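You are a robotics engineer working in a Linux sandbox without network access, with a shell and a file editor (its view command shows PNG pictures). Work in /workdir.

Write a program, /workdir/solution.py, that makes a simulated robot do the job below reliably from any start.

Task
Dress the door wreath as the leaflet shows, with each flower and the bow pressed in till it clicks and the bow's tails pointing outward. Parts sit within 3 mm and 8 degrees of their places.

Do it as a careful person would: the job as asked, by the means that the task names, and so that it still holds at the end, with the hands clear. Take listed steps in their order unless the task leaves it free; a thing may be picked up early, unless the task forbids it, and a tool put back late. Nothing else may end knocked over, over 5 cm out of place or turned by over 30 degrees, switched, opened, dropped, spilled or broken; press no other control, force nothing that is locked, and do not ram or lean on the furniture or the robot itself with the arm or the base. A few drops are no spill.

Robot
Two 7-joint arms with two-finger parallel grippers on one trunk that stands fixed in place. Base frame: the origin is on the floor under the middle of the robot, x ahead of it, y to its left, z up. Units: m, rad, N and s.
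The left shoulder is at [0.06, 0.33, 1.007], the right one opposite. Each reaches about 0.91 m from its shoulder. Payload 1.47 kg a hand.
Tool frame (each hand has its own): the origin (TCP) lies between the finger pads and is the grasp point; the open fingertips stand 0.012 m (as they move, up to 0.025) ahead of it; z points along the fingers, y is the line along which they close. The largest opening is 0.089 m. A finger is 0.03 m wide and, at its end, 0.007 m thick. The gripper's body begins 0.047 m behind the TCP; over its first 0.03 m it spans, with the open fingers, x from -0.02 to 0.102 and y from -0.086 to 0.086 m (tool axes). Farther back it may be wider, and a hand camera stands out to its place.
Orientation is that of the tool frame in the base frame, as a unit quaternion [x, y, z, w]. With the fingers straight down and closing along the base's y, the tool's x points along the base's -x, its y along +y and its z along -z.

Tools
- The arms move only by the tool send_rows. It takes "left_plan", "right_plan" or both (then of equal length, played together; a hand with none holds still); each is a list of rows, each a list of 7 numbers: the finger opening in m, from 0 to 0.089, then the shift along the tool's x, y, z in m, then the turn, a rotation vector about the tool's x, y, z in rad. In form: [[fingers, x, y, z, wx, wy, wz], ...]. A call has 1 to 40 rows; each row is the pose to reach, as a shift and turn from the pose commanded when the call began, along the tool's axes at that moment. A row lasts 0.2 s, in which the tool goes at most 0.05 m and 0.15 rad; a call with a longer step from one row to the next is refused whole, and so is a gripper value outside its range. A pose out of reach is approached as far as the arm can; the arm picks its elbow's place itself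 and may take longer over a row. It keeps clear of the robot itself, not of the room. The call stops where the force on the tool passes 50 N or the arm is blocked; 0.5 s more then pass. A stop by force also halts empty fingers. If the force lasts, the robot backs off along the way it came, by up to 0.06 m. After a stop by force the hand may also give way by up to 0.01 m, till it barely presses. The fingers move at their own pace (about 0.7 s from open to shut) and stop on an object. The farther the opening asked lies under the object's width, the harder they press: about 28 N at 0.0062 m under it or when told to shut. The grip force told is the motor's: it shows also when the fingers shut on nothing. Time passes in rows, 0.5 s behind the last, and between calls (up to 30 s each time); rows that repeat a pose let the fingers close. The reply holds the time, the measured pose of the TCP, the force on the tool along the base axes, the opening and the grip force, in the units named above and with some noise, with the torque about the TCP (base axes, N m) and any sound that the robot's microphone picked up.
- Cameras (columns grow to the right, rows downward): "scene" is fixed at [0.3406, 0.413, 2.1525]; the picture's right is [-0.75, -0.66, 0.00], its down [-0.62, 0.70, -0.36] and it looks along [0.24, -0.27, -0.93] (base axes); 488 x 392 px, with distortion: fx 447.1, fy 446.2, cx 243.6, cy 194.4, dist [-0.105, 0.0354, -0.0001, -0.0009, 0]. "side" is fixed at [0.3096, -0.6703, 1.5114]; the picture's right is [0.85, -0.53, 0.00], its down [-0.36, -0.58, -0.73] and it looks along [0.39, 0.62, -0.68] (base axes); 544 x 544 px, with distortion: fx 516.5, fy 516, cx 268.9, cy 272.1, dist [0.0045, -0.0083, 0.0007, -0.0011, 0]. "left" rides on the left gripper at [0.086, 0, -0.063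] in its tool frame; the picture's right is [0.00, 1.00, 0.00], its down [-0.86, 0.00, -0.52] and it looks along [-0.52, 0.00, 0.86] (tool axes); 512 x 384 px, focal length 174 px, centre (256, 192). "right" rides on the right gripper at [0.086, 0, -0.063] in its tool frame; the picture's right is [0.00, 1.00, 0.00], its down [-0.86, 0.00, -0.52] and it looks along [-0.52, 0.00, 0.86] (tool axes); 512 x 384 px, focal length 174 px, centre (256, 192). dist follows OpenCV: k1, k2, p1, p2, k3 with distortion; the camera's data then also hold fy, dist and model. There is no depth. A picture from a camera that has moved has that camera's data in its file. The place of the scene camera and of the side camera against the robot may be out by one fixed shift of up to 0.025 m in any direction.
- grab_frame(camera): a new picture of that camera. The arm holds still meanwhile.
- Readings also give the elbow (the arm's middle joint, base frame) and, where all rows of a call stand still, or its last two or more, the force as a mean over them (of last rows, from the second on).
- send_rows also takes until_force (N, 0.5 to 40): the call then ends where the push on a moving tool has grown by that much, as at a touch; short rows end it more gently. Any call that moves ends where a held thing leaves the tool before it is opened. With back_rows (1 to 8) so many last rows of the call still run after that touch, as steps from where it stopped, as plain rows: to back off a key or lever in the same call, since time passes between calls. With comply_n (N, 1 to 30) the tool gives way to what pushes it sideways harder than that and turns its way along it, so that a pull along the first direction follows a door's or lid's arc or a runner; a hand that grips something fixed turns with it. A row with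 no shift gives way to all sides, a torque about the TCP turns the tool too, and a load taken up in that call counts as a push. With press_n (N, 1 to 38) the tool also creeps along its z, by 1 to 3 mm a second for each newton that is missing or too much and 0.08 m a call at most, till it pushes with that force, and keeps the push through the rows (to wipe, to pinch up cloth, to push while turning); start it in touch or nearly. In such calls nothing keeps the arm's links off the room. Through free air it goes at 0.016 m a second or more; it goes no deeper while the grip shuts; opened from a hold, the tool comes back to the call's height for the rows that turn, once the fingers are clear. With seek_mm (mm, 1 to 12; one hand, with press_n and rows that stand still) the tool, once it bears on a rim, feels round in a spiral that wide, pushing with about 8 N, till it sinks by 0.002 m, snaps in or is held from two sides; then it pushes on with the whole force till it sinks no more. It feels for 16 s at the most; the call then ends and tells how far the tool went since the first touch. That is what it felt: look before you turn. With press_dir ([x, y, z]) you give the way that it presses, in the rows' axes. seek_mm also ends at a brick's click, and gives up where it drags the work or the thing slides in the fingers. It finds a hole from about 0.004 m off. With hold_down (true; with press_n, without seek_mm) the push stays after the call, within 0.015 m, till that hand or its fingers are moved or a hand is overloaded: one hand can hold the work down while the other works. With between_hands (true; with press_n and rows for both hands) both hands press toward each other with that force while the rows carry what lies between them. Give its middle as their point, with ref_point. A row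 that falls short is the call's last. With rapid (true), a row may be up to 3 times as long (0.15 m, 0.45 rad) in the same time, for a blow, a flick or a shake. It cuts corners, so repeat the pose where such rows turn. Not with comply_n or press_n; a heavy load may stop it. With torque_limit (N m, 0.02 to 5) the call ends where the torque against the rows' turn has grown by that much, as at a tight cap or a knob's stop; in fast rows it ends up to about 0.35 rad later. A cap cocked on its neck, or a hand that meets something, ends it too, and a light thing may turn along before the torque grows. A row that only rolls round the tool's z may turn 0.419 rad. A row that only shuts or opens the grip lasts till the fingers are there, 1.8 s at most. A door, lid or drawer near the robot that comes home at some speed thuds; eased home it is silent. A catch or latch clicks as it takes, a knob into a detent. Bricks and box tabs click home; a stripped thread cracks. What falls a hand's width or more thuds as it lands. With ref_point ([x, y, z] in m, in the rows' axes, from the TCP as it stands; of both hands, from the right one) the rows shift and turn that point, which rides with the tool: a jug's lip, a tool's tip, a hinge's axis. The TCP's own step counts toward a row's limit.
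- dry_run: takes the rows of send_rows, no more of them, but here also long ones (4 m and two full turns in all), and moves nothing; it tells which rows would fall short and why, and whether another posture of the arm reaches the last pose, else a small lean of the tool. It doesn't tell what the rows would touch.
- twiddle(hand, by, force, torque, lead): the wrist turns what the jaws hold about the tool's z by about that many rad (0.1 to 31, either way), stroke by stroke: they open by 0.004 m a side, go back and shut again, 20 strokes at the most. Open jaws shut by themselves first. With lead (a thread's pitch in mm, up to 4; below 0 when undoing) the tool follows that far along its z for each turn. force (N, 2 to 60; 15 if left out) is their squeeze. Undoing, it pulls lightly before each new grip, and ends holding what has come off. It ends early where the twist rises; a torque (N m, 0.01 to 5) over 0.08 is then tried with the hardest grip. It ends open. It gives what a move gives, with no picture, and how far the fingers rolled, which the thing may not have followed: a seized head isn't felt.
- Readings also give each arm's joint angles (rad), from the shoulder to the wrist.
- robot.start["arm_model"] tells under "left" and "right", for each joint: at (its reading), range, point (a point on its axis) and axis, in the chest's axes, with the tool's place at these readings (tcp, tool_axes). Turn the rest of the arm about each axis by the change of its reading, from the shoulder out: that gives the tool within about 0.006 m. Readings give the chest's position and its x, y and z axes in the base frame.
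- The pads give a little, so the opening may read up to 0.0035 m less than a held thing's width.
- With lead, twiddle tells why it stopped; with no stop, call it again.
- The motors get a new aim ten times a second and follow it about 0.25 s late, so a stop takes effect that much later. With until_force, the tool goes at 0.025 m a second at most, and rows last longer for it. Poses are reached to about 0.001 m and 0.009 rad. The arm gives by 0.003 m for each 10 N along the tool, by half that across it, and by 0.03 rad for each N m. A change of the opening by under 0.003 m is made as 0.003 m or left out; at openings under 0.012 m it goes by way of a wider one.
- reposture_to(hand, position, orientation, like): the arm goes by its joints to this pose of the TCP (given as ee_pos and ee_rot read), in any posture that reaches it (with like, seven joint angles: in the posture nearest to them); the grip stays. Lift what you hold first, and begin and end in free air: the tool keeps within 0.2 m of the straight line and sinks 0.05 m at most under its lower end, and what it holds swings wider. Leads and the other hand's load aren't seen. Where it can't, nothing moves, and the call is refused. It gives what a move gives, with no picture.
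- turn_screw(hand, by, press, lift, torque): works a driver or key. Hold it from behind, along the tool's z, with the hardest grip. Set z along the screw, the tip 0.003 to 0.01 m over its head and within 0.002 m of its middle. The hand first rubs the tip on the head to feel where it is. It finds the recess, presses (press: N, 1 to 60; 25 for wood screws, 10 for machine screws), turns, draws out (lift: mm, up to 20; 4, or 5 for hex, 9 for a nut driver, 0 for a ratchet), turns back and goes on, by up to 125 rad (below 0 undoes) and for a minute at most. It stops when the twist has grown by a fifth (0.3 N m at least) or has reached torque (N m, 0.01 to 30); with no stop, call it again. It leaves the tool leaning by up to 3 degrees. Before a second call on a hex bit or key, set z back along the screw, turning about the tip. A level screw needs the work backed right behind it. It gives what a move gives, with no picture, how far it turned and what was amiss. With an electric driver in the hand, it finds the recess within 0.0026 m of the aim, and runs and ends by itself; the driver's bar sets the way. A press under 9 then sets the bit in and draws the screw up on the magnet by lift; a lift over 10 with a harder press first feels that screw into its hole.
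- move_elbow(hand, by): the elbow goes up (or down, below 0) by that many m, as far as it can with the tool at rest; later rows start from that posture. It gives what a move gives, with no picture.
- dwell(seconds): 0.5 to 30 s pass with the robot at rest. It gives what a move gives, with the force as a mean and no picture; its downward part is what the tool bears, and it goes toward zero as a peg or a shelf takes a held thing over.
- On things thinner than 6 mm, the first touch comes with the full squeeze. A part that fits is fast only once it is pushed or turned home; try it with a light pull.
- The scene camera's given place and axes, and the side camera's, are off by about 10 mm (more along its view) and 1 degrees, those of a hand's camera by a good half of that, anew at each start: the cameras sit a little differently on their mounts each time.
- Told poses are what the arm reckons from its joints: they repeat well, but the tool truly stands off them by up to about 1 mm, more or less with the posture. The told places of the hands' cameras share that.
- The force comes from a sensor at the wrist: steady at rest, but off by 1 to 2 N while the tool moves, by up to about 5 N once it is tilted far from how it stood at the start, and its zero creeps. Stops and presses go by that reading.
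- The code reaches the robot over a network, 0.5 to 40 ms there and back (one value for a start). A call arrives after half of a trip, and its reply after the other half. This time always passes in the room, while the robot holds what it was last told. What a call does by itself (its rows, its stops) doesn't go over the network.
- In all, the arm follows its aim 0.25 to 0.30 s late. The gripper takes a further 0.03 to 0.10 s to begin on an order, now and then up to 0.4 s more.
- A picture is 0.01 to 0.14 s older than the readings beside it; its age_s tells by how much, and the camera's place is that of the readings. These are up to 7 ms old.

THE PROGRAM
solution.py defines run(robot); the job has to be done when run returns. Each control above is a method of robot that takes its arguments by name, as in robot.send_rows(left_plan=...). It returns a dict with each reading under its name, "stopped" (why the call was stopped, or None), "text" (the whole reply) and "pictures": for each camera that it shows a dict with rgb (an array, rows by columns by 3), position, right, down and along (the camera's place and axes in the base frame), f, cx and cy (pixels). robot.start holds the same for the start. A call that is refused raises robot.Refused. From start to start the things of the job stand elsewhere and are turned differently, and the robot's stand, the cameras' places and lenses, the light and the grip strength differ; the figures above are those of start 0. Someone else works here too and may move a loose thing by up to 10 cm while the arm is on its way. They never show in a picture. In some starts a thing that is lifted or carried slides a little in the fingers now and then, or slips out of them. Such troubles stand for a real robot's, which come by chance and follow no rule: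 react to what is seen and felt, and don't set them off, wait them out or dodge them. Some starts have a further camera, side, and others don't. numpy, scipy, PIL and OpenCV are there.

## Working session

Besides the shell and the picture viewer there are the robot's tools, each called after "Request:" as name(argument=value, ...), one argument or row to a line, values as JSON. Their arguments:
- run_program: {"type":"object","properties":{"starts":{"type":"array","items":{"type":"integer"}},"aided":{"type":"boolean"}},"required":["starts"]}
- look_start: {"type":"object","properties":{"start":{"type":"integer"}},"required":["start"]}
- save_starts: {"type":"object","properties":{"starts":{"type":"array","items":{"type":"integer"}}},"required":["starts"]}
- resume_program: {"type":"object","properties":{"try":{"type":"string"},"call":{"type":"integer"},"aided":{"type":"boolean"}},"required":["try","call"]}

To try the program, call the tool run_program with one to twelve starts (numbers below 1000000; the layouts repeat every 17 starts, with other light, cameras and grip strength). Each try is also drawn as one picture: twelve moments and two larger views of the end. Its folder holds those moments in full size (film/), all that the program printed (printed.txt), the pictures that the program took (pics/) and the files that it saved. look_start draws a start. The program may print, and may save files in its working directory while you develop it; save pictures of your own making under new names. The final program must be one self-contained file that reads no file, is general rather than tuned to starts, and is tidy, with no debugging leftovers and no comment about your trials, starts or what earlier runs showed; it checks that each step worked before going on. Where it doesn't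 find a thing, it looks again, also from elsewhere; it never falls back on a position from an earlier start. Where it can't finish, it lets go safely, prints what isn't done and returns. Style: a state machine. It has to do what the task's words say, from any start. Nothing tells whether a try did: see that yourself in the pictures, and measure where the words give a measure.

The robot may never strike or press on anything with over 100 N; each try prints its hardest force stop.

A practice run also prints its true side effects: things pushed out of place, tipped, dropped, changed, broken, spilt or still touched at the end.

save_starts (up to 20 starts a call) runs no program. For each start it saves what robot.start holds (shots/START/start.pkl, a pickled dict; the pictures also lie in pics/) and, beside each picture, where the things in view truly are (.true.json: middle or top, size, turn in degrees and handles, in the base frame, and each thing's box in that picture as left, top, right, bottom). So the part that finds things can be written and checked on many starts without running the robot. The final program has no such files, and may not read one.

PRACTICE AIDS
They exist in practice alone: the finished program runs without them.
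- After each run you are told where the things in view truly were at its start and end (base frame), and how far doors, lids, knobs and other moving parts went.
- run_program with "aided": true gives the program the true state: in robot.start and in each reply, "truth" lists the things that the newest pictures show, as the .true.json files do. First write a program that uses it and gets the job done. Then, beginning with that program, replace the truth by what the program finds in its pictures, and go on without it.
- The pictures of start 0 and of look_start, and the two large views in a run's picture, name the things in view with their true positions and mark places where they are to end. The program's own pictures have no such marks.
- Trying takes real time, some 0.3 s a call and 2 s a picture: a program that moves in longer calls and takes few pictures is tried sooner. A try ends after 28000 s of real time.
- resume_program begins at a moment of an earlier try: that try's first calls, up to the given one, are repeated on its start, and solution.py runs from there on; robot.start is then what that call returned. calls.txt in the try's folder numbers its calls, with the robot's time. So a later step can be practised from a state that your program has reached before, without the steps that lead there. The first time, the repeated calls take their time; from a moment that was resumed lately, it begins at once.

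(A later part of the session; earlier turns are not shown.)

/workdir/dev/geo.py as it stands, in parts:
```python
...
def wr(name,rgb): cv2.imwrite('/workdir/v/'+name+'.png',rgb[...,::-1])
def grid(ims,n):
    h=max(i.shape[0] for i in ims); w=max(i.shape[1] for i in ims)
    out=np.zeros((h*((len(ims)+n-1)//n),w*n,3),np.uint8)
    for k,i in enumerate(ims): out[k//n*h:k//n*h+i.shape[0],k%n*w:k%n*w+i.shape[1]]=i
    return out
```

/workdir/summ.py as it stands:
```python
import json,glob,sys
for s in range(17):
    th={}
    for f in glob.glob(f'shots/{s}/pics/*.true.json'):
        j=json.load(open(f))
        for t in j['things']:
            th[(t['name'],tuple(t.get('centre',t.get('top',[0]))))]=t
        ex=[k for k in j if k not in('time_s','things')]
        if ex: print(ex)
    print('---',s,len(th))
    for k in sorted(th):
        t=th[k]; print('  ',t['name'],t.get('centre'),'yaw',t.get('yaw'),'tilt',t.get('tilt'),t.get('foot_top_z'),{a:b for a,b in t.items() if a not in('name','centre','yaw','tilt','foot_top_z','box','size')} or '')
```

View /workdir/start0/pics/000_side.png

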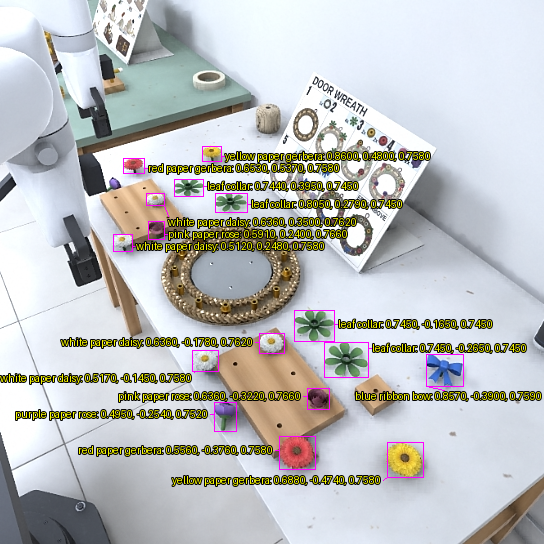

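View /workdir/start0/pics/000_scene.png

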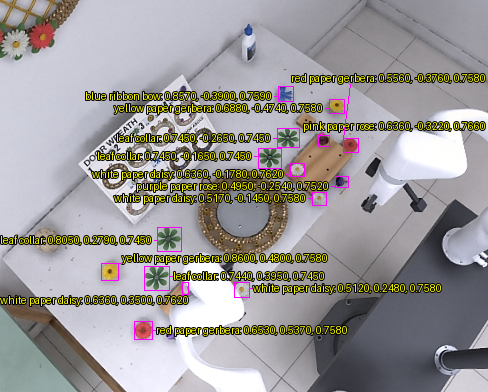

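```bash
cd /workdir && ls v; python summ.py | head -150
```

```text
a.png
b.png
m0.png
m1.png
m2.png
--- 0 16
   blue ribbon bow [0.857, -0.39, 0.759] yaw -55.0 tilt 0 [0.74, 0.778] 
   leaf collar [0.744, 0.395, 0.745] yaw -174.0 tilt 0 [0.74, 0.75] 
   leaf collar [0.745, -0.265, 0.745] yaw 4.0 tilt 0 [0.74, 0.75] 
   leaf collar [0.745, -0.165, 0.745] yaw -26.0 tilt 0 [0.74, 0.75] 
   leaf collar [0.805, 0.279, 0.745] yaw 67.0 tilt 0 [0.74, 0.75] 
   pink paper rose [0.591, 0.24, 0.766] yaw 72.0 tilt 4 [0.742, 0.79] 
   pink paper rose [0.636, -0.322, 0.766] yaw -90.0 tilt 0 [0.744, 0.788] 
   purple paper rose [0.495, -0.254, 0.752] yaw -128.0 tilt 63 [0.726, 0.778] 
   red paper gerbera [0.556, -0.376, 0.758] yaw -77.0 tilt 0 [0.74, 0.776] 
   red paper gerbera [0.653, 0.537, 0.758] yaw 166.0 tilt 0 [0.74, 0.776] 
   white paper daisy [0.512, 0.248, 0.758] yaw 43.0 tilt 0 [0.74, 0.776] 
   white paper daisy [0.517, -0.145, 0.758] yaw 72.0 tilt 0 [0.74, 0.776] 
   white paper daisy [0.636, -0.178, 0.762] yaw -90.0 tilt 0 [0.744, 0.78] 
   white paper daisy [0.636, 0.35, 0.762] yaw -90.0 tilt 0 [0.744, 0.78] 
   yellow paper gerbera [0.688, -0.474, 0.758] yaw -115.0 tilt 0 [0.74, 0.776] 
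   yellow paper gerbera [0.86, 0.48, 0.758] yaw 69.0 tilt 0 [0.74, 0.776] 
--- 1 16
   blue ribbon bow [0.621, -0.383, 0.759] yaw 25.0 tilt 0 [0.74, 0.778] 
   leaf collar [0.729, -0.169, 0.745] yaw -3.0 tilt 0 [0.74, 0.75] 
   leaf collar [0.745, -0.065, 0.745] yaw -25.0 tilt 0 [0.74, 0.75] 
   leaf collar [0.745, 0.469, 0.745] yaw -179.0 tilt 0 [0.74, 0.75] 
   leaf collar [0.778, 0.373, 0.745] yaw -3.0 tilt 0 [0.74, 0.75] 
   pink paper rose [0.576, 0.326, 0.752] yaw 5.0 tilt 63 [0.726, 0.778] 
   pink paper rose [0.857, -0.099, 0.752] yaw -63.0 tilt 63 [0.726, 0.778] 
   purple paper rose [0.541, -0.341, 0.752] yaw 38.0 tilt 63 [0.726, 0.778] 
   red paper gerbera [0.621, -0.14, 0.762] yaw -91.0 tilt 0 [0.744, 0.78] 
   red paper gerbera [0.668, 0.639, 0.758] yaw 76.0 tilt 0 [0.74, 0.776] 
   white paper daisy [0.545, -0.067, 0.762] yaw -91.0 tilt 0 [0.744, 0.78] 
   white paper daisy [0.621, -0.068, 0.762] yaw -91.0 tilt 0 [0.744, 0.78] 
   white paper daisy [0.631, 0.327, 0.753] yaw 104.0 tilt 53 [0.721, 0.784] 
   white paper daisy [0.835, 0.475, 0.758] yaw -58.0 tilt 0 [0.74, 0.776] 
   yellow paper gerbera [0.544, -0.211, 0.762] yaw -91.0 tilt 0 [0.744, 0.78] 
   yellow paper gerbera [0.636, 0.522, 0.762] yaw -90.0 tilt 0 [0.744, 0.78] 
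--- 2 16
   blue ribbon bow [0.82, -0.552, 0.759] yaw 68.0 tilt 0 [0.74, 0.778] 
   leaf collar [0.736, -0.373, 0.745] yaw 7.0 tilt 0 [0.74, 0.75] 
   leaf collar [0.738, -0.265, 0.745] yaw -21.0 tilt 0 [0.74, 0.75] 
   leaf collar [0.784, 0.291, 0.745] yaw -16.0 tilt 0 [0.74, 0.75] 
   leaf collar [0.829, 0.166, 0.745] yaw -166.0 tilt 0 [0.74, 0.75] 
   pink paper rose [0.641, 0.435, 0.752] yaw -5.0 tilt 63 [0.726, 0.778] 
   pink paper rose [0.864, -0.267, 0.752] yaw 20.0 tilt 63 [0.726, 0.778] 
   purple paper rose [0.616, -0.563, 0.752] yaw 143.0 tilt 63 [0.726, 0.778] 
   red paper gerbera [0.507, 0.286, 0.758] yaw -104.0 tilt 0 [0.74, 0.776] 
   red paper gerbera [0.636, -0.35, 0.762] yaw -90.0 tilt 0 [0.744, 0.78] 
   white paper daisy [0.518, -0.234, 0.758] yaw 94.0 tilt 0 [0.74, 0.776] 
   white paper daisy [0.548, -0.53, 0.758] yaw -26.0 tilt 0 [0.74, 0.776] 
   white paper daisy [0.636, 0.25, 0.762] yaw -90.0 tilt 0 [0.744, 0.78] 
   white paper daisy [0.658, 0.14, 0.762] yaw -31.0 tilt 3 [0.742, 0.781] 
   yellow paper gerbera [0.56, -0.422, 0.762] yaw -90.0 tilt 0 [0.744, 0.78] 
   yellow paper gerbera [0.661, 0.367, 0.758] yaw 14.0 tilt 0 [0.74, 0.776] 
--- 3 16
   blue ribbon bow [0.604, -0.447, 0.759] yaw -44.0 tilt 0 [0.74, 0.778] 
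   leaf collar [0.754, 0.376, 0.745] yaw -174.0 tilt 0 [0.74, 0.75] 
   leaf collar [0.761, -0.181, 0.745] yaw 116.0 tilt 0 [0.74, 0.75] 
   leaf collar [0.761, 0.262, 0.745] yaw 67.0 tilt 0 [0.74, 0.75] 
   leaf collar [0.852, -0.369, 0.745] yaw 165.0 tilt 0 [0.74, 0.75] 
   pink paper rose [0.602, 0.522, 0.752] yaw -3.0 tilt 63 [0.726, 0.778] 
   pink paper rose [0.835, -0.286, 0.752] yaw -138.0 tilt 63 [0.726, 0.778] 
   purple paper rose [0.53, -0.413, 0.752] yaw -11.0 tilt 63 [0.726, 0.778] 
   red paper gerbera [0.56, 0.422, 0.762] yaw -90.0 tilt 0 [0.744, 0.78] 
   red paper gerbera [0.642, -0.22, 0.762] yaw -89.0 tilt 0 [0.744, 0.78] 
   white paper daisy [0.507, 0.273, 0.758] yaw 2.0 tilt 0 [0.74, 0.776] 
   white paper daisy [0.529, -0.194, 0.762] yaw -108.0 tilt 3 [0.742, 0.781] 
   white paper daisy [0.751, 0.525, 0.758] yaw 95.0 tilt 0 [0.74, 0.776] 
   white paper daisy [0.815, -0.479, 0.758] yaw 79.0 tilt 0 [0.74, 0.776] 
   yellow paper gerbera [0.566, -0.293, 0.762] yaw -89.0 tilt 0 [0.744, 0.78] 
   yellow paper gerbera [0.636, 0.422, 0.762] yaw -90.0 tilt 0 [0.744, 0.78] 
--- 4 16
   blue ribbon bow [0.857, -0.492, 0.759] yaw -119.0 tilt 0 [0.74, 0.778] 
   leaf collar [0.73, -0.371, 0.745] yaw -2.0 tilt 0 [0.74, 0.75] 
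   leaf collar [0.745, -0.265, 0.745] yaw -26.0 tilt 0 [0.74, 0.75] 
   leaf collar [0.829, 0.203, 0.745] yaw 164.0 tilt 0 [0.74, 0.75] 
   leaf collar [0.866, 0.327, 0.745] yaw -91.0 tilt 0 [0.74, 0.75] 
   pink paper rose [0.701, -0.534, 0.752] yaw -96.0 tilt 63 [0.726, 0.778] 
   pink paper rose [0.709, 0.193, 0.752] yaw 73.0 tilt 63 [0.726, 0.778] 
   purple paper rose [0.881, -0.326, 0.752] yaw 79.0 tilt 63 [0.726, 0.778] 
   red paper gerbera [0.515, -0.252, 0.758] yaw 43.0 tilt 0 [0.74, 0.776] 
   red paper gerbera [0.673, 0.309, 0.762] yaw 2.0 tilt 3 [0.742, 0.781] 
   white paper daisy [0.5, 0.157, 0.758] yaw -40.0 tilt 0 [0.74, 0.776] 
   white paper daisy [0.509, -0.378, 0.758] yaw 168.0 tilt 0 [0.74, 0.776] 
   white paper daisy [0.528, 0.417, 0.758] yaw -5.0 tilt 0 [0.74, 0.776] 
   white paper daisy [0.636, -0.278, 0.762] yaw -90.0 tilt 0 [0.744, 0.78] 
   yellow paper gerbera [0.549, -0.469, 0.758] yaw -144.0 tilt 0 [0.74, 0.776] 
   yellow paper gerbera [0.613, 0.414, 0.758] yaw 45.0 tilt 0 [0.74, 0.776] 
--- 5 16
   blue ribbon bow [0.848, -0.34, 0.763] yaw -94.0 tilt 0 [0.744, 0.782] 
   leaf collar [0.731, -0.403, 0.745] yaw -171.0 tilt 0 [0.74, 0.75] 
   leaf collar [0.739, -0.286, 0.745] yaw -7.0 tilt 0 [0.74, 0.75] 
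   leaf collar [0.843, 0.272, 0.745] yaw 160.0 tilt 0 [0.74, 0.75] 
   leaf collar [0.875, 0.158, 0.745] yaw -170.0 tilt 0 [0.74, 0.75] 
   pink paper rose [0.636, -0.422, 0.766] yaw -90.0 tilt 0 [0.744, 0.788] 
   pink paper rose [0.786, 0.425, 0.752] yaw 8.0 tilt 63 [0.726, 0.778] 
   purple paper rose [0.536, -0.493, 0.752] yaw -21.0 tilt 63 [0.726, 0.778] 
   red paper gerbera [0.56, 0.322, 0.762] yaw -90.0 tilt 0 [0.744, 0.78] 
   red paper gerbera [0.7, -0.502, 0.758] yaw 40.0 tilt 0 [0.74, 0.776] 
   white paper daisy [0.511, -0.268, 0.758] yaw 56.0 tilt 0 [0.74, 0.776] 
   white paper daisy [0.513, 0.184, 0.758] yaw 170.0 tilt 0 [0.74, 0.776] 
   white paper daisy [0.573, 0.42, 0.758] yaw -159.0 tilt 0 [0.74, 0.776] 
   white paper daisy [0.636, -0.278, 0.762] yaw -90.0 tilt 0 [0.744, 0.78] 
   yellow paper gerbera [0.515, -0.408, 0.758] yaw 178.0 tilt 0 [0.74, 0.776] 
   yellow paper gerbera [0.683, 0.238, 0.758] yaw 126.0 tilt 0 [0.74, 0.776] 
--- 6 16
   blue ribbon bow [0.755, -0.476, 0.759] yaw -23.0 tilt 0 [0.74, 0.778] 
   leaf collar [0.726, 0.413, 0.745] yaw -98.0 tilt 0 [0.74, 0.75] 
   leaf collar [0.778, 0.273, 0.745] yaw -140.0 tilt 0 [0.74, 0.75] 
   leaf collar [0.82, -0.17, 0.745] yaw 58.0 tilt 0 [0.74, 0.75] 
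   leaf collar [0.884, -0.383, 0.745] yaw -7.0 tilt 0 [0.74, 0.75] 
   pink paper rose [0.522, 0.508, 0.752] yaw 153.0 tilt 63 [0.726, 0.778] 
   pink paper rose [0.764, -0.276, 0.752] yaw -32.0 tilt 63 [0.726, 0.778] 
   purple paper rose [0.558, -0.403, 0.752] yaw -61.0 tilt 64 [0.723, 0.781] 
   red paper gerbera [0.56, 0.422, 0.762] yaw -90.0 tilt 0 [0.744, 0.78] 
   red paper gerbera [0.635, -0.241, 0.762] yaw -89.0 tilt 0 [0.744, 0.78] 
   white paper daisy [0.507, -0.173, 0.758] yaw -66.0 tilt 0 [0.74, 0.776] 
   white paper daisy [0.56, 0.278, 0.762] yaw -90.0 tilt 0 [0.744, 0.78] 
   white paper daisy [0.627, -0.429, 0.758] yaw 5.0 tilt 0 [0.74, 0.776] 
   white paper daisy [0.633, 0.52, 0.758] yaw -44.0 tilt 0 [0.74, 0.776] 
   yellow paper gerbera [0.522, -0.289, 0.761] yaw 144.0 tilt 8 [0.739, 0.784] 
   yellow paper gerbera [0.636, 0.422, 0.762] yaw -90.0 tilt 0 [0.744, 0.78] 
--- 7 16
   blue ribbon bow [0.937, -0.237, 0.759] yaw 89.0 tilt 0 [0.74, 0.778] 
   leaf collar [0.737, 0.412, 0.745] yaw 151.0 tilt 0 [0.74, 0.75] 
   leaf collar [0.745, -0.165, 0.745] yaw -26.0 tilt 0 [0.74, 0.75] 
   leaf collar [0.754, -0.275, 0.745] yaw 2.0 tilt 0 [0.74, 0.75] 
   leaf collar [0.792, 0.275, 0.745] yaw 29.0 tilt 0 [0.74, 0.75] 
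   pink paper rose [0.487, 0.357, 0.75] yaw -173.0 tilt 56 [0.719, 0.78] 
   pink paper rose [0.617, -0.392, 0.752] yaw -170.0 tilt 64 [0.723, 0.781] 
   purple paper rose [0.568, -0.245, 0.766] yaw -88.0 tilt 0 [0.744, 0.788] 
   red paper gerbera [0.554, 0.518, 0.758] yaw 24.0 tilt 0 [0.74, 0.776] 
   red paper gerbera [0.705, -0.464, 0.758] yaw -170.0 tilt 0 [0.74, 0.776] 
   white paper daisy [0.517, -0.182, 0.753] yaw 106.0 tilt 53 [0.719, 0.786] 
   white paper daisy [0.56, 0.278, 0.762] yaw -90.0 tilt 0 [0.744, 0.78] 
   white paper daisy [0.636, 0.35, 0.762] yaw -90.0 tilt 0 [0.744, 0.78] 
   white paper daisy [0.641, -0.171, 0.762] yaw -88.0 tilt 0 [0.744, 0.78] 
   yellow paper gerbera [0.57, -0.317, 0.762] yaw -88.0 tilt 0 [0.744, 0.78] 
   yellow paper gerbera [0.637, 0.469, 0.758] yaw 106.0 tilt 0 [0.74, 0.776] 
--- 8 16
   blue ribbon bow [0.747, -0.548, 0.759] yaw 85.0 tilt 0 [0.74, 0.778] 
   leaf collar [0.729, -0.289, 0.745] yaw -11.0 tilt 0 [0.74, 0.75] 
   leaf collar [0.733, 0.185, 0.745] yaw -168.0 tilt 0 [0.74, 0.75] 
   leaf collar [0.86, -0.461, 0.745] yaw 134.0 tilt 0 [0.74, 0.75] 
   leaf collar [0.873, 0.304, 0.745] yaw 131.0 tilt 0 [0.74, 0.75] 
   pink paper rose [0.555, 0.23, 0.766] yaw -87.0 tilt 0 [0.744, 0.788] 
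   pink paper rose [0.847, -0.288, 0.752] yaw -163.0 tilt 63 [0.726, 0.778] 
   purple paper rose [0.636, -0.223, 0.752] yaw 63.0 tilt 64 [0.723, 0.781] 
   red paper gerbera [0.497, 0.319, 0.758] yaw 148.0 tilt 0 [0.74, 0.776] 
   red paper gerbera [0.631, -0.527, 0.758] yaw -113.0 tilt 0 [0.74, 0.776] 
   white paper daisy [0.56, -0.278, 0.762] yaw -90.0 tilt 0 [0.744, 0.78] 
   white paper daisy [0.702, 0.297, 0.758] yaw 87.0 tilt 0 [0.74, 0.776] 
   white paper daisy [0.715, -0.376, 0.758] yaw -17.0 tilt 0 [0.74, 0.776] Exception ignored on flushing sys.stdout:
BrokenPipeError: [Errno 32] Broken pipe
```

```bash
cd /workdir/dev && python -c "
from geo import *
S=pickle.load(open('../shots/0/start.pkl','rb'))
for h in ('left','right'):
    m=S['arm_model'][h]
    print(type(m), m if h=='left' else [j['range'] for j in m['joints']] if 'joints' in m else '')
L=pickle.load(open('../runs/008_start11/log.pkl','rb'))
print([l['tag'] for l in L])
wr('a',grid([L[i]['pic']['rgb'] for i in (0,1,2,4,5,7)],3))
"
```

```text
<class 'dict'> {'at': [1.74411, -0.66602, -1.3837, 1.86436, -0.65816, 1.45264, -2.64068], 'range': [[-3.05433, 3.05433], [-2.02458, 2.05949], [-3.05433, 3.05433], [-0.05236, 3.15905], [-3.05433, 3.05433], [-1.65806, 3.10669], [-3.05433, 3.05433]], 'point': [[0.06, 0.33, 0.0], [0.06, 0.33, 0.0], [0.0912, 0.5083, 0.2304], [0.1407, 0.4919, 0.2364], [0.4682, 0.3669, 0.2571], [0.4682, 0.3669, 0.2571], [0.535, 0.3305, 0.1601]], 'axis': [[0.0, 0.0, -1.0], [0.985, -0.1724, 0.0], [-0.1065, -0.6086, -0.7863], [0.3164, 0.7289, -0.6071], [-0.8715, 0.4762, 0.1175], [0.4795, 0.8775, 0.0005], [-0.0006, -0.0002, 1.0]], 'slides': [False, False, False, False, False, False, False], 'tcp': [0.5351, 0.3305, 0.0103], 'tool_axes': [[-1.0, -0.0008, -0.0006], [-0.0008, 1.0, 0.0002],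 [0.0006, 0.0002, -1.0]]}
<class 'dict'> 
['bow', 'bow', 'bow', 'bow', 'bowgrip', 'bowside', 'bowside', 'bowside', 'bowside', 'bowside', 'bowside', '', 'x', 'bowgrip2', 'w', 'w']
```

View /workdir/v/a.png

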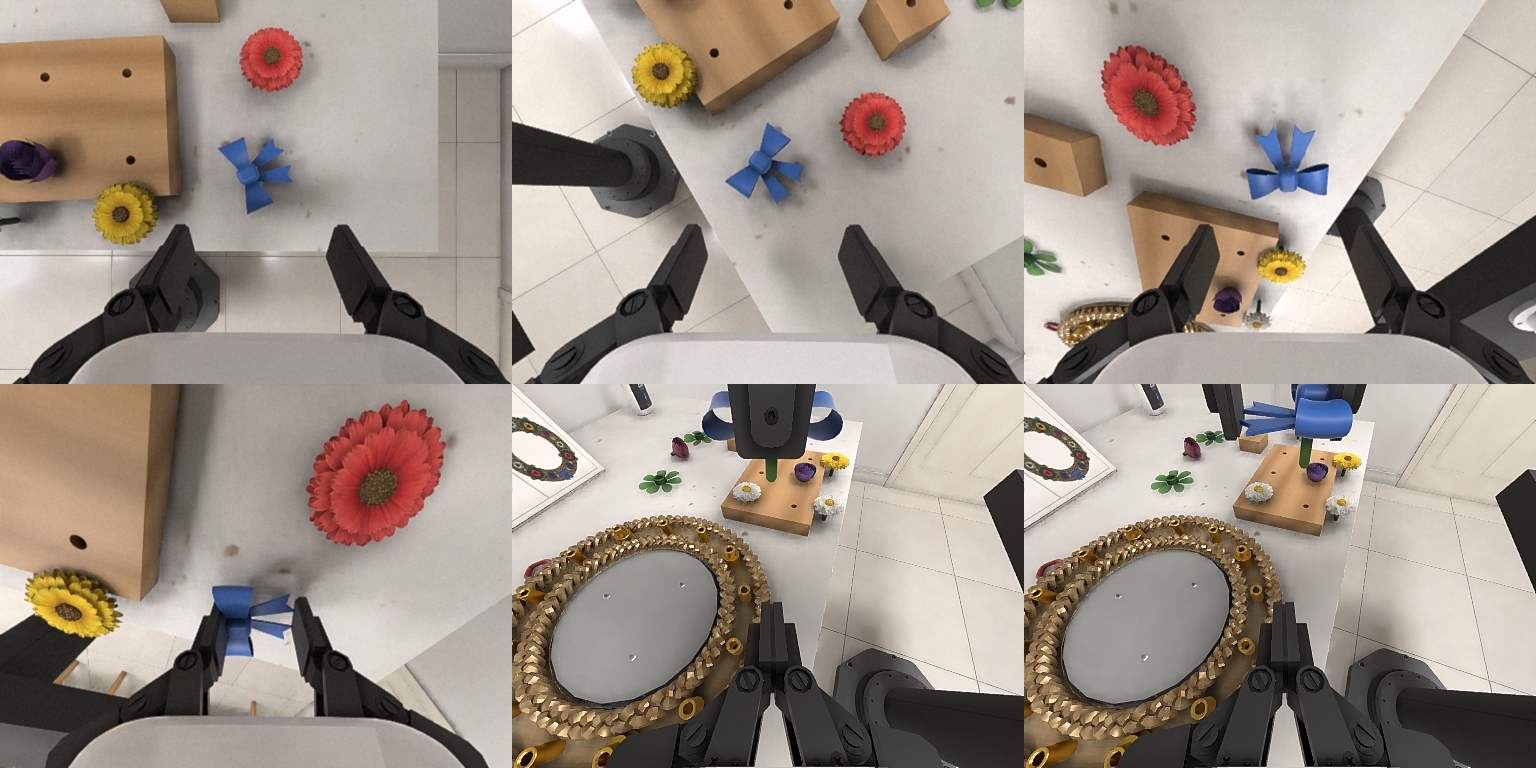

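```bash
mkdir -p /workdir/sol && cd /workdir && df -h . | tail -1 && cat > sol/00_head.py <<'EOF'
"""Dress the door wreath as the leaflet shows.

Both hand cameras are first calibrated on the wreath's sockets.  Each part is then found,
picked, measured in the fingers by the other hand's camera, set on its socket, pressed home
and checked.  Poses are 4 x 4 matrices in the base frame; units are m, rad and N.
"""
from dataclasses import dataclass, field
from itertools import product

import cv2
import numpy as np
from scipy.optimize import least_squares
from scipy.spatial.transform import Rotation

rad = np.radians
UP = np.array([0.0, 0.0, 1.0])


class Trouble(Exception):
    """A step did not work out."""

EOF
cat > sol/10_geometry.py <<'EOF'

# ---------------------------------------------------------------------------- geometry

def turn(vector):
    return Rotation.from_rotvec(vector).as_matrix()


def turn_vector(matrix):
    return Rotation.from_matrix(matrix).as_rotvec()


def pose(position=(0, 0, 0), rotation=np.eye(3)):
    result = np.eye(4)
    result[:3, :3], result[:3, 3] = rotation, position
    return result


def moved(frame, shift):
    return pose(frame[:3, 3] + shift, frame[:3, :3])


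def carry(frame, points):
    return np.asarray(points) @ frame[:3, :3].T + frame[:3, 3]


def unit(vector):
    return vector / np.linalg.norm(vector, axis=-1, keepdims=True)


def heading(angle):
    return np.stack([np.cos(angle), np.sin(angle), np.zeros_like(angle)], -1)


def bearing(vector):
    return np.arctan2(vector[..., 1], vector[..., 0])


def wrapped(angle):
    return (angle + np.pi) % (2 * np.pi) - np.pi


def swing(start, end):
    """The shortest turn, as a vector, that takes one direction to another."""
    axis = np.cross(start, end)
    size = np.linalg.norm(axis)
    return axis / size * np.arctan2(size, start @ end) if size > 1e-9 else np.zeros(3)


def tilt(frame):
    return np.arccos(np.clip(frame[2, 2], -1, 1))


def attitude(twist, pitch=0.0, roll=0.0):
    """Tool axes: fingers down with the camera toward `twist`, then pitched camera-up."""
    return turn(UP * twist) @ np.diag([1.0, -1.0, -1.0]) @ turn([roll, pitch, 0.0])


def attitude_angles(rotation):
    """The inverse of `attitude`."""
    level = turn(swing(rotation[:, 2], -UP)) @ rotation
    roll, pitch, _ = turn_vector(level.T @ rotation)
    return np.array([bearing(level[:, 0]), pitch, roll])

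EOF
cat > sol/20_arm.py <<'EOF'

# ---------------------------------------------------------------------------- arms

OPEN = 0.089
CAMERA_MOUNT = pose([0.086, 0.0, -0.063], turn([0, -rad(31.1), 0]) @ turn([0, 0, rad(90)]))
CAMERA_AIM = unit(np.array([-0.4, 0.0, 0.92]))      # a line of sight that the fingers leave free
ARM_LENGTH, WRIST_TO_TCP, WRIST_OFFSET = 0.6488, 0.2468, 0.076
TWIST_RANGE = rad(145)


def fingertip(gap):
    """How far the fingertips stand ahead of the TCP at this opening."""
    return np.interp(gap, [0, 0.02, 0.035, 0.045, 0.055, 0.07, OPEN],
                     [0.0244, 0.0252, 0.0245, 0.0234, 0.022, 0.0187, 0.0121])


class Link:
    """The connection to the robot, with its newest readings."""

    def __init__(self, robot):
        self.robot, self.reading = robot, robot.start

    def send(self, **order):
        try:
            self.reading = self.robot.send_rows(**order)
        except self.robot.Refused as refusal:
            raise Trouble(f"a move was refused: {refusal}")
        return self.reading


class Arm:
    def __init__(self, link, side):
        self.link, self.side = link, side
        self.sign = 1 if side == "left" else -1
        self.shoulder = np.array([0.06, 0.33 * self.sign, 1.007])
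        self.asked_gap = OPEN
        self.mount = CAMERA_MOUNT
        model = link.robot.start["arm_model"][side]
        self.roll_sign = np.sign(-np.dot(model["axis"][6], model["tool_axes"][2]))

    def read(self, name):
        return self.link.reading[f"{self.side}_{name}"]

    @property
    def pose(self):
        return pose(self.read("ee_pos"), Rotation.from_quat(self.read("ee_rot")).as_matrix())

    @property
    def gap(self):
        return self.read("finger_gap")

    @property
    def grip_force(self):
        return self.read("grasp_force")

    def azimuth(self, point):
        return bearing(point - self.shoulder)

    def slack(self, position, direction):
        """Spare reach with the TCP at `position` and the fingers along `direction`."""
        span = position - WRIST_TO_TCP * direction - self.shoulder
        along = np.sum(span * direction, -1)
        across = np.linalg.norm(span - along[..., None] * direction, axis=-1)
        return ARM_LENGTH - np.hypot(along, across - WRIST_OFFSET)

    def coordinates(self, frame, wrist_roll=0.0):
        """Position, twist, pitch and roll; the twist lies on the turn that the wrist allows."""
        angles = attitude_angles(frame[:3, :3])
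        middle = self.azimuth(frame[:3, 3]) + wrist_roll
        angles[0] = middle + wrapped(angles[0] - middle)
        return np.r_[frame[:3, 3], angles]

    def path(self, stops, step):
        """Poses, one for each row, from the present pose through the stops."""
        here = self.coordinates(self.pose, self.roll_sign * self.read("joint angles")[6])
        poses = []
        for stop in stops:
            there = self.coordinates(stop)
            change = there - here
            rows = max(np.linalg.norm(change[:3]) / step, np.linalg.norm(change[3:]) / 0.13)
            for share in np.linspace(0, 1, int(rows) + 2)[1:]:
                point = here + share * change
                poses.append(pose(point[:3], attitude(*point[3:])))
            here = there
        return poses

    def rows(self, poses):
        steps = np.linalg.inv(self.pose) @ np.array(poses)
        return [[self.asked_gap, *s[:3, 3].tolist(), *turn_vector(s[:3, :3]).tolist()] for s in steps]

    def send(self, rows, **options):
        return self.link.send(**{f"{self.side}_plan": rows}, **options)

    def can_follow(self, *stops):
        poses = self.path(stops, 0.1)
        kept = np.unique(np.linspace(0, len(poses) - 1, 40).round().astype(int))
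        try:
            reply = self.link.robot.dry_run(**{f"{self.side}_plan": self.rows([poses[k] for k in kept])})
        except self.link.robot.Refused:
            return False
        return "every row is in reach" in reply["text"]

    def miss(self, goal):
        """How far the tool is from a pose, with turns counted at a lever of 0.05 m."""
        error = np.linalg.inv(goal) @ self.pose
        return np.linalg.norm(np.r_[error[:3, 3], 0.05 * turn_vector(error[:3, :3])])

    def move(self, *stops, step=0.04, within=0.003):
        """Go through free air; a stop on the way or a missed goal is a trouble."""
        for _ in range(3):
            poses = self.path(stops, step)
            for first in range(0, len(poses), 20):
                reply = self.send(self.rows(poses[first:first + 20]))
                if reply["stopped"]:
                    raise Trouble(reply["stopped"])
            stops = stops[-1:]
            if self.miss(stops[0]) < within:
                return
        if self.miss(stops[0]) > max(within, 0.0015):
            raise Trouble(f"the {self.side} arm fell short")

    def feel(self, goal, force=2.0, step=0.004):
        """Go straight to a pose until something is touched; tell whether it was."""
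        poses = self.path([goal], step)
        return bool(self.send(self.rows(poses[:40]), until_force=force)["stopped"])

    def set_gap(self, gap):
        self.asked_gap = float(np.clip(gap, 0, OPEN))
        return self.send([[self.asked_gap, 0, 0, 0, 0, 0, 0]] * 3)

    def within_reach(self, frame, spare=0.012):
        """The pose, drawn toward the shoulder as far as needed."""
        while self.slack(frame[:3, 3], frame[:3, 2]) < spare:
            frame = moved(frame, -0.005 * heading(self.azimuth(frame[:3, 3])))
        return frame

    def viewpoint(self, target, distance, rotation, floor):
        """A pose no lower than `floor` from which the hand camera sees the target."""
        position = target - rotation @ (distance * CAMERA_AIM + CAMERA_MOUNT[:3, 3])
        position[2] = max(position[2], floor)
        return self.within_reach(pose(position, rotation))

    def look(self):
        picture = self.link.robot.grab_frame(camera=self.side)["pictures"][self.side]
        return View(picture, self.pose, self.mount, self.gap)

EOF
cat > dev/tail_collect.py <<'EOF'

import pickle, time
np.set_printoptions(precision=4, suppress=True, linewidth=160)
LOG=[]
class View:
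    def __init__(s,pic,tool,mount,gap): s.pic=pic; s.tool=tool; s.gap=gap
def snap(arm,tag):
    r=arm.link.robot.grab_frame(camera=arm.side); pic=dict(r['pictures'][arm.side])
    pic['rgb']=cv2.imencode('.png',pic['rgb'])[1]
    LOG.append(dict(tag=tag,side=arm.side,pic=pic,tool=arm.pose,gap=arm.gap,truth=r.get('truth'),joints=arm.read('joint angles')))
def run(robot):
    link=Link(robot); L,R=Arm(link,'left'),Arm(link,'right')
    park=lambda a: pose([0.38,0.38*a.sign,0.98],attitude(0,rad(20)))
    things={}
    for t in robot.start['truth']: things[(t['name'],tuple(t['centre']))]=t
    cs=[np.array(t['centre']) for t in things.values() if 'collar' in t['name']]
    for a in (L,R): a.move(park(a))
    for a in (L,R):
        for y in (0.52,0.28,0.04):
            a.move(pose([0.49,y*a.sign,0.96],attitude(0,rad(36)))); snap(a,'over')
            for t in LOG[-1]['truth']: things[(t['name'],tuple(t['centre']))]=t
        yc=YC[START[0]] if False else None
        import sys
        pic=robot.grab_frame(camera=a.side)['pictures'][a.side]
        A=np.array([pic['right'],pic['down'],pic['along']]); best=None
        rgb=pic['rgb'].astype(float); warm=((rgb[...,0]-rgb[...,2])/(rgb.sum(2)+30)>0.08)
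        def val(X):
            c=(X-pic['position'])@A.T; u=(c[:,0]/c[:,2]*pic['f']+256).astype(int).clip(0,511); v=(c[:,1]/c[:,2]*pic['f']+192).astype(int).clip(0,383); return warm[v,u].mean()
        H=heading(np.linspace(0,6.28,40))
        yc=max(np.arange(-0.2,0.21,0.01),key=lambda y: val(np.array([0.68,y,0.76])+0.11*H)+val(np.array([0.68,y,0.76])+0.13*H)-val(np.array([0.68,y,0.76])+0.06*H))
        W=np.array([0.68,yc,0.768]); az=a.azimuth(W)
        for tw,pit,d,off in [(0,30,0.24,0),(65,30,0.2,0.03),(40,0,0.2,0.05),(-40,0,0.2,0.05),(-65,30,0.2,0.03),(0,52,0.2,0.03),(0,25,0.17,0.06)]:
            try:
                a.move(a.viewpoint(W-off*heading(az),d,attitude(az+rad(tw),rad(pit)),0.835)); snap(a,'cal')
            except Trouble as e: print('cal',a.side,tw,pit,e)
        mine=sorted([t for t in things.values() if (t['centre'][1]-yc)*a.sign>0],key=lambda t:t['centre'][1]*a.sign)
        for t in mine:
            c=np.array(t['centre']); az=a.azimuth(c); dist=np.linalg.norm((c-a.shoulder)[:2])
            Rm=attitude(az,rad(np.interp(dist,[0.7,0.85],[20,42])))
            for side,back in [(0.07,0),(-0.07,0),(0,0.07)]:
                try:
                    a.move(a.viewpoint(c+side*heading(az+np.pi/2)-back*heading(az),0.15,Rm,0.84)); snap(a,('part',t['name'],t['centre'],t['yaw'],t['tilt']))
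                except Trouble as e: print('part',a.side,t['name'],e)
        a.move(park(a)); print(a.side,yc,a.read('joint angles'),link.reading['time_s'])
    pickle.dump(dict(log=LOG,things=list(things.values()),start={k:v for k,v in robot.start.items() if k!='pictures'}),open('log.pkl','wb'))
EOF
cat sol/00_head.py sol/10_geometry.py sol/20_arm.py dev/tail_collect.py > solution.py
python - <<'EOF'
import sys; sys.path.insert(0,'.')
import solution as s, numpy as np, pickle
S=pickle.load(open('shots/0/start.pkl','rb'))
from scipy.spatial.transform import Rotation as R
for h in ('left','right'):
    p=S['pictures'][h]; T=s.pose(S[h+'_ee_pos'],R.from_quat(S[h+'_ee_rot']).as_matrix())
    C=s.pose(p['position'],np.array([p['right'],p['down'],p['along']]).T)
    print(np.linalg.inv(T)@C); print(S['arm_model'][h]['axis'][6],S['arm_model'][h]['tool_axes'])
print(s.CAMERA_MOUNT)
print(s.attitude_angles(s.attitude(1,0.5,-0.2)))
EOF
```

```text
/dev/vda        252G  1.6G   80G   2% /
[[ 0.0021 -0.8562 -0.5167  0.0869]
 [ 1.      0.0008  0.0028  0.0001]
 [-0.002  -0.5167  0.8562 -0.0636]
 [ 0.      0.      0.      1.    ]]
[-0.0006, -0.0002, 1.0] [[-1.0, -0.0008, -0.0006], [-0.0008, 1.0, 0.0002], [0.0006, 0.0002, -1.0]]
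[[ 0.0015 -0.8564 -0.5164  0.0868]
 [ 1.      0.0003  0.0023  0.0005]
 [-0.0018 -0.5164  0.8564 -0.0631]
 [ 0.      0.      0.      1.    ]]
[0.0004, -0.0002, -1.0] [[-1.0, 0.0014, -0.0004], [0.0014, 1.0, -0.0002], [0.0004, -0.0002, -1.0]]
[[ 0.     -0.8563 -0.5165  0.086 ]
 [ 1.      0.      0.      0.    ]
 [ 0.     -0.5165  0.8563 -0.063 ]
 [ 0.      0.      0.      1.    ]]
[ 1.   0.5 -0.2]
```

Request:
run_program(
  starts=[18],
  aided=true,
)

```text
start 18: the program ran to its end; ended at 142 s after 148 calls; force stops 0; side effects: none; picture: runs/009_start18/film.png
truly, at the start (base frame, m): leaf collar middle [0.745, 0.468, 0.745], turned -179.0 degrees; leaf collar middle [0.778, 0.373, 0.745], turned -3.0 degrees; leaf collar middle [0.745, -0.065, 0.745], turned -26.0 degrees; leaf collar middle [0.729, -0.169, 0.745], turned -3.0 degrees; blue ribbon bow middle [0.62, -0.383, 0.759], turned 25.0 degrees; purple paper rose middle [0.54, -0.341, 0.752], turned 38.0 degrees; red paper gerbera middle [0.669, 0.639, 0.758], turned 76.0 degrees; white paper daisy middle [0.835, 0.474, 0.758], turned -58.0 degrees; pink paper rose middle [0.857, -0.099, 0.752], turned -63.0 degrees; yellow paper gerbera middle [0.544, -0.211, 0.762], turned -91.0 degrees; white paper daisy middle [0.631, 0.326, 0.753], turned 104.0 degrees; white paper daisy middle [0.621, -0.068, 0.762], turned -91.0 degrees; yellow paper gerbera middle [0.636, 0.522, 0.762], turned -90.0 degrees; pink paper rose middle [0.576, 0.326, 0.752], turned 5.0 degrees; white paper daisy middle [0.545, -0.067, 0.762], turned -91.0 degrees; red paper gerbera middle [0.621, -0.14, 0.762], turned -91.0 degrees
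truly, at the end (base frame, m): leaf collar middle [0.745, 0.468, 0.745], turned -179.0 degrees; leaf collar middle [0.778, 0.373, 0.745], turned -3.0 degrees; leaf collar middle [0.745, -0.065, 0.745], turned -26.0 degrees; leaf collar middle [0.729, -0.169, 0.745], turned -3.0 degrees; blue ribbon bow middle [0.62, -0.383, 0.759], turned 25.0 degrees; purple paper rose middle [0.54, -0.341, 0.752], turned 38.0 degrees; red paper gerbera middle [0.669, 0.639, 0.758], turned 76.0 degrees; white paper daisy middle [0.835, 0.474, 0.758], turned -58.0 degrees; pink paper rose middle [0.857, -0.099, 0.752], turned -63.0 degrees; yellow paper gerbera middle [0.544, -0.211, 0.762], turned -91.0 degrees; white paper daisy middle [0.631, 0.326, 0.753], turned 104.0 degrees; white paper daisy middle [0.621, -0.068, 0.762], turned -91.0 degrees; yellow paper gerbera middle [0.636, 0.522, 0.762], turned -90.0 degrees; pink paper rose middle [0.576, 0.326, 0.752], turned 5.0 degrees; white paper daisy middle [0.545, -0.067, 0.762], turned -91.0 degrees; red paper gerbera middle [0.621, -0.14, 0.762], turned -91.0 degrees
left 0.1400000000000003 [-1.061, -1.07, 0.682, 2.707, 0.859, 1.182, -0.866] 71.7
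part right leaf collar the right arm fell short
part right pink paper rose the right arm fell short
part right pink paper rose the right arm fell short
right 0.13000000000000028 [-1.869, -0.942, 0.955, 2.412, -2.072, -1.354, 1.794] 142.1
```

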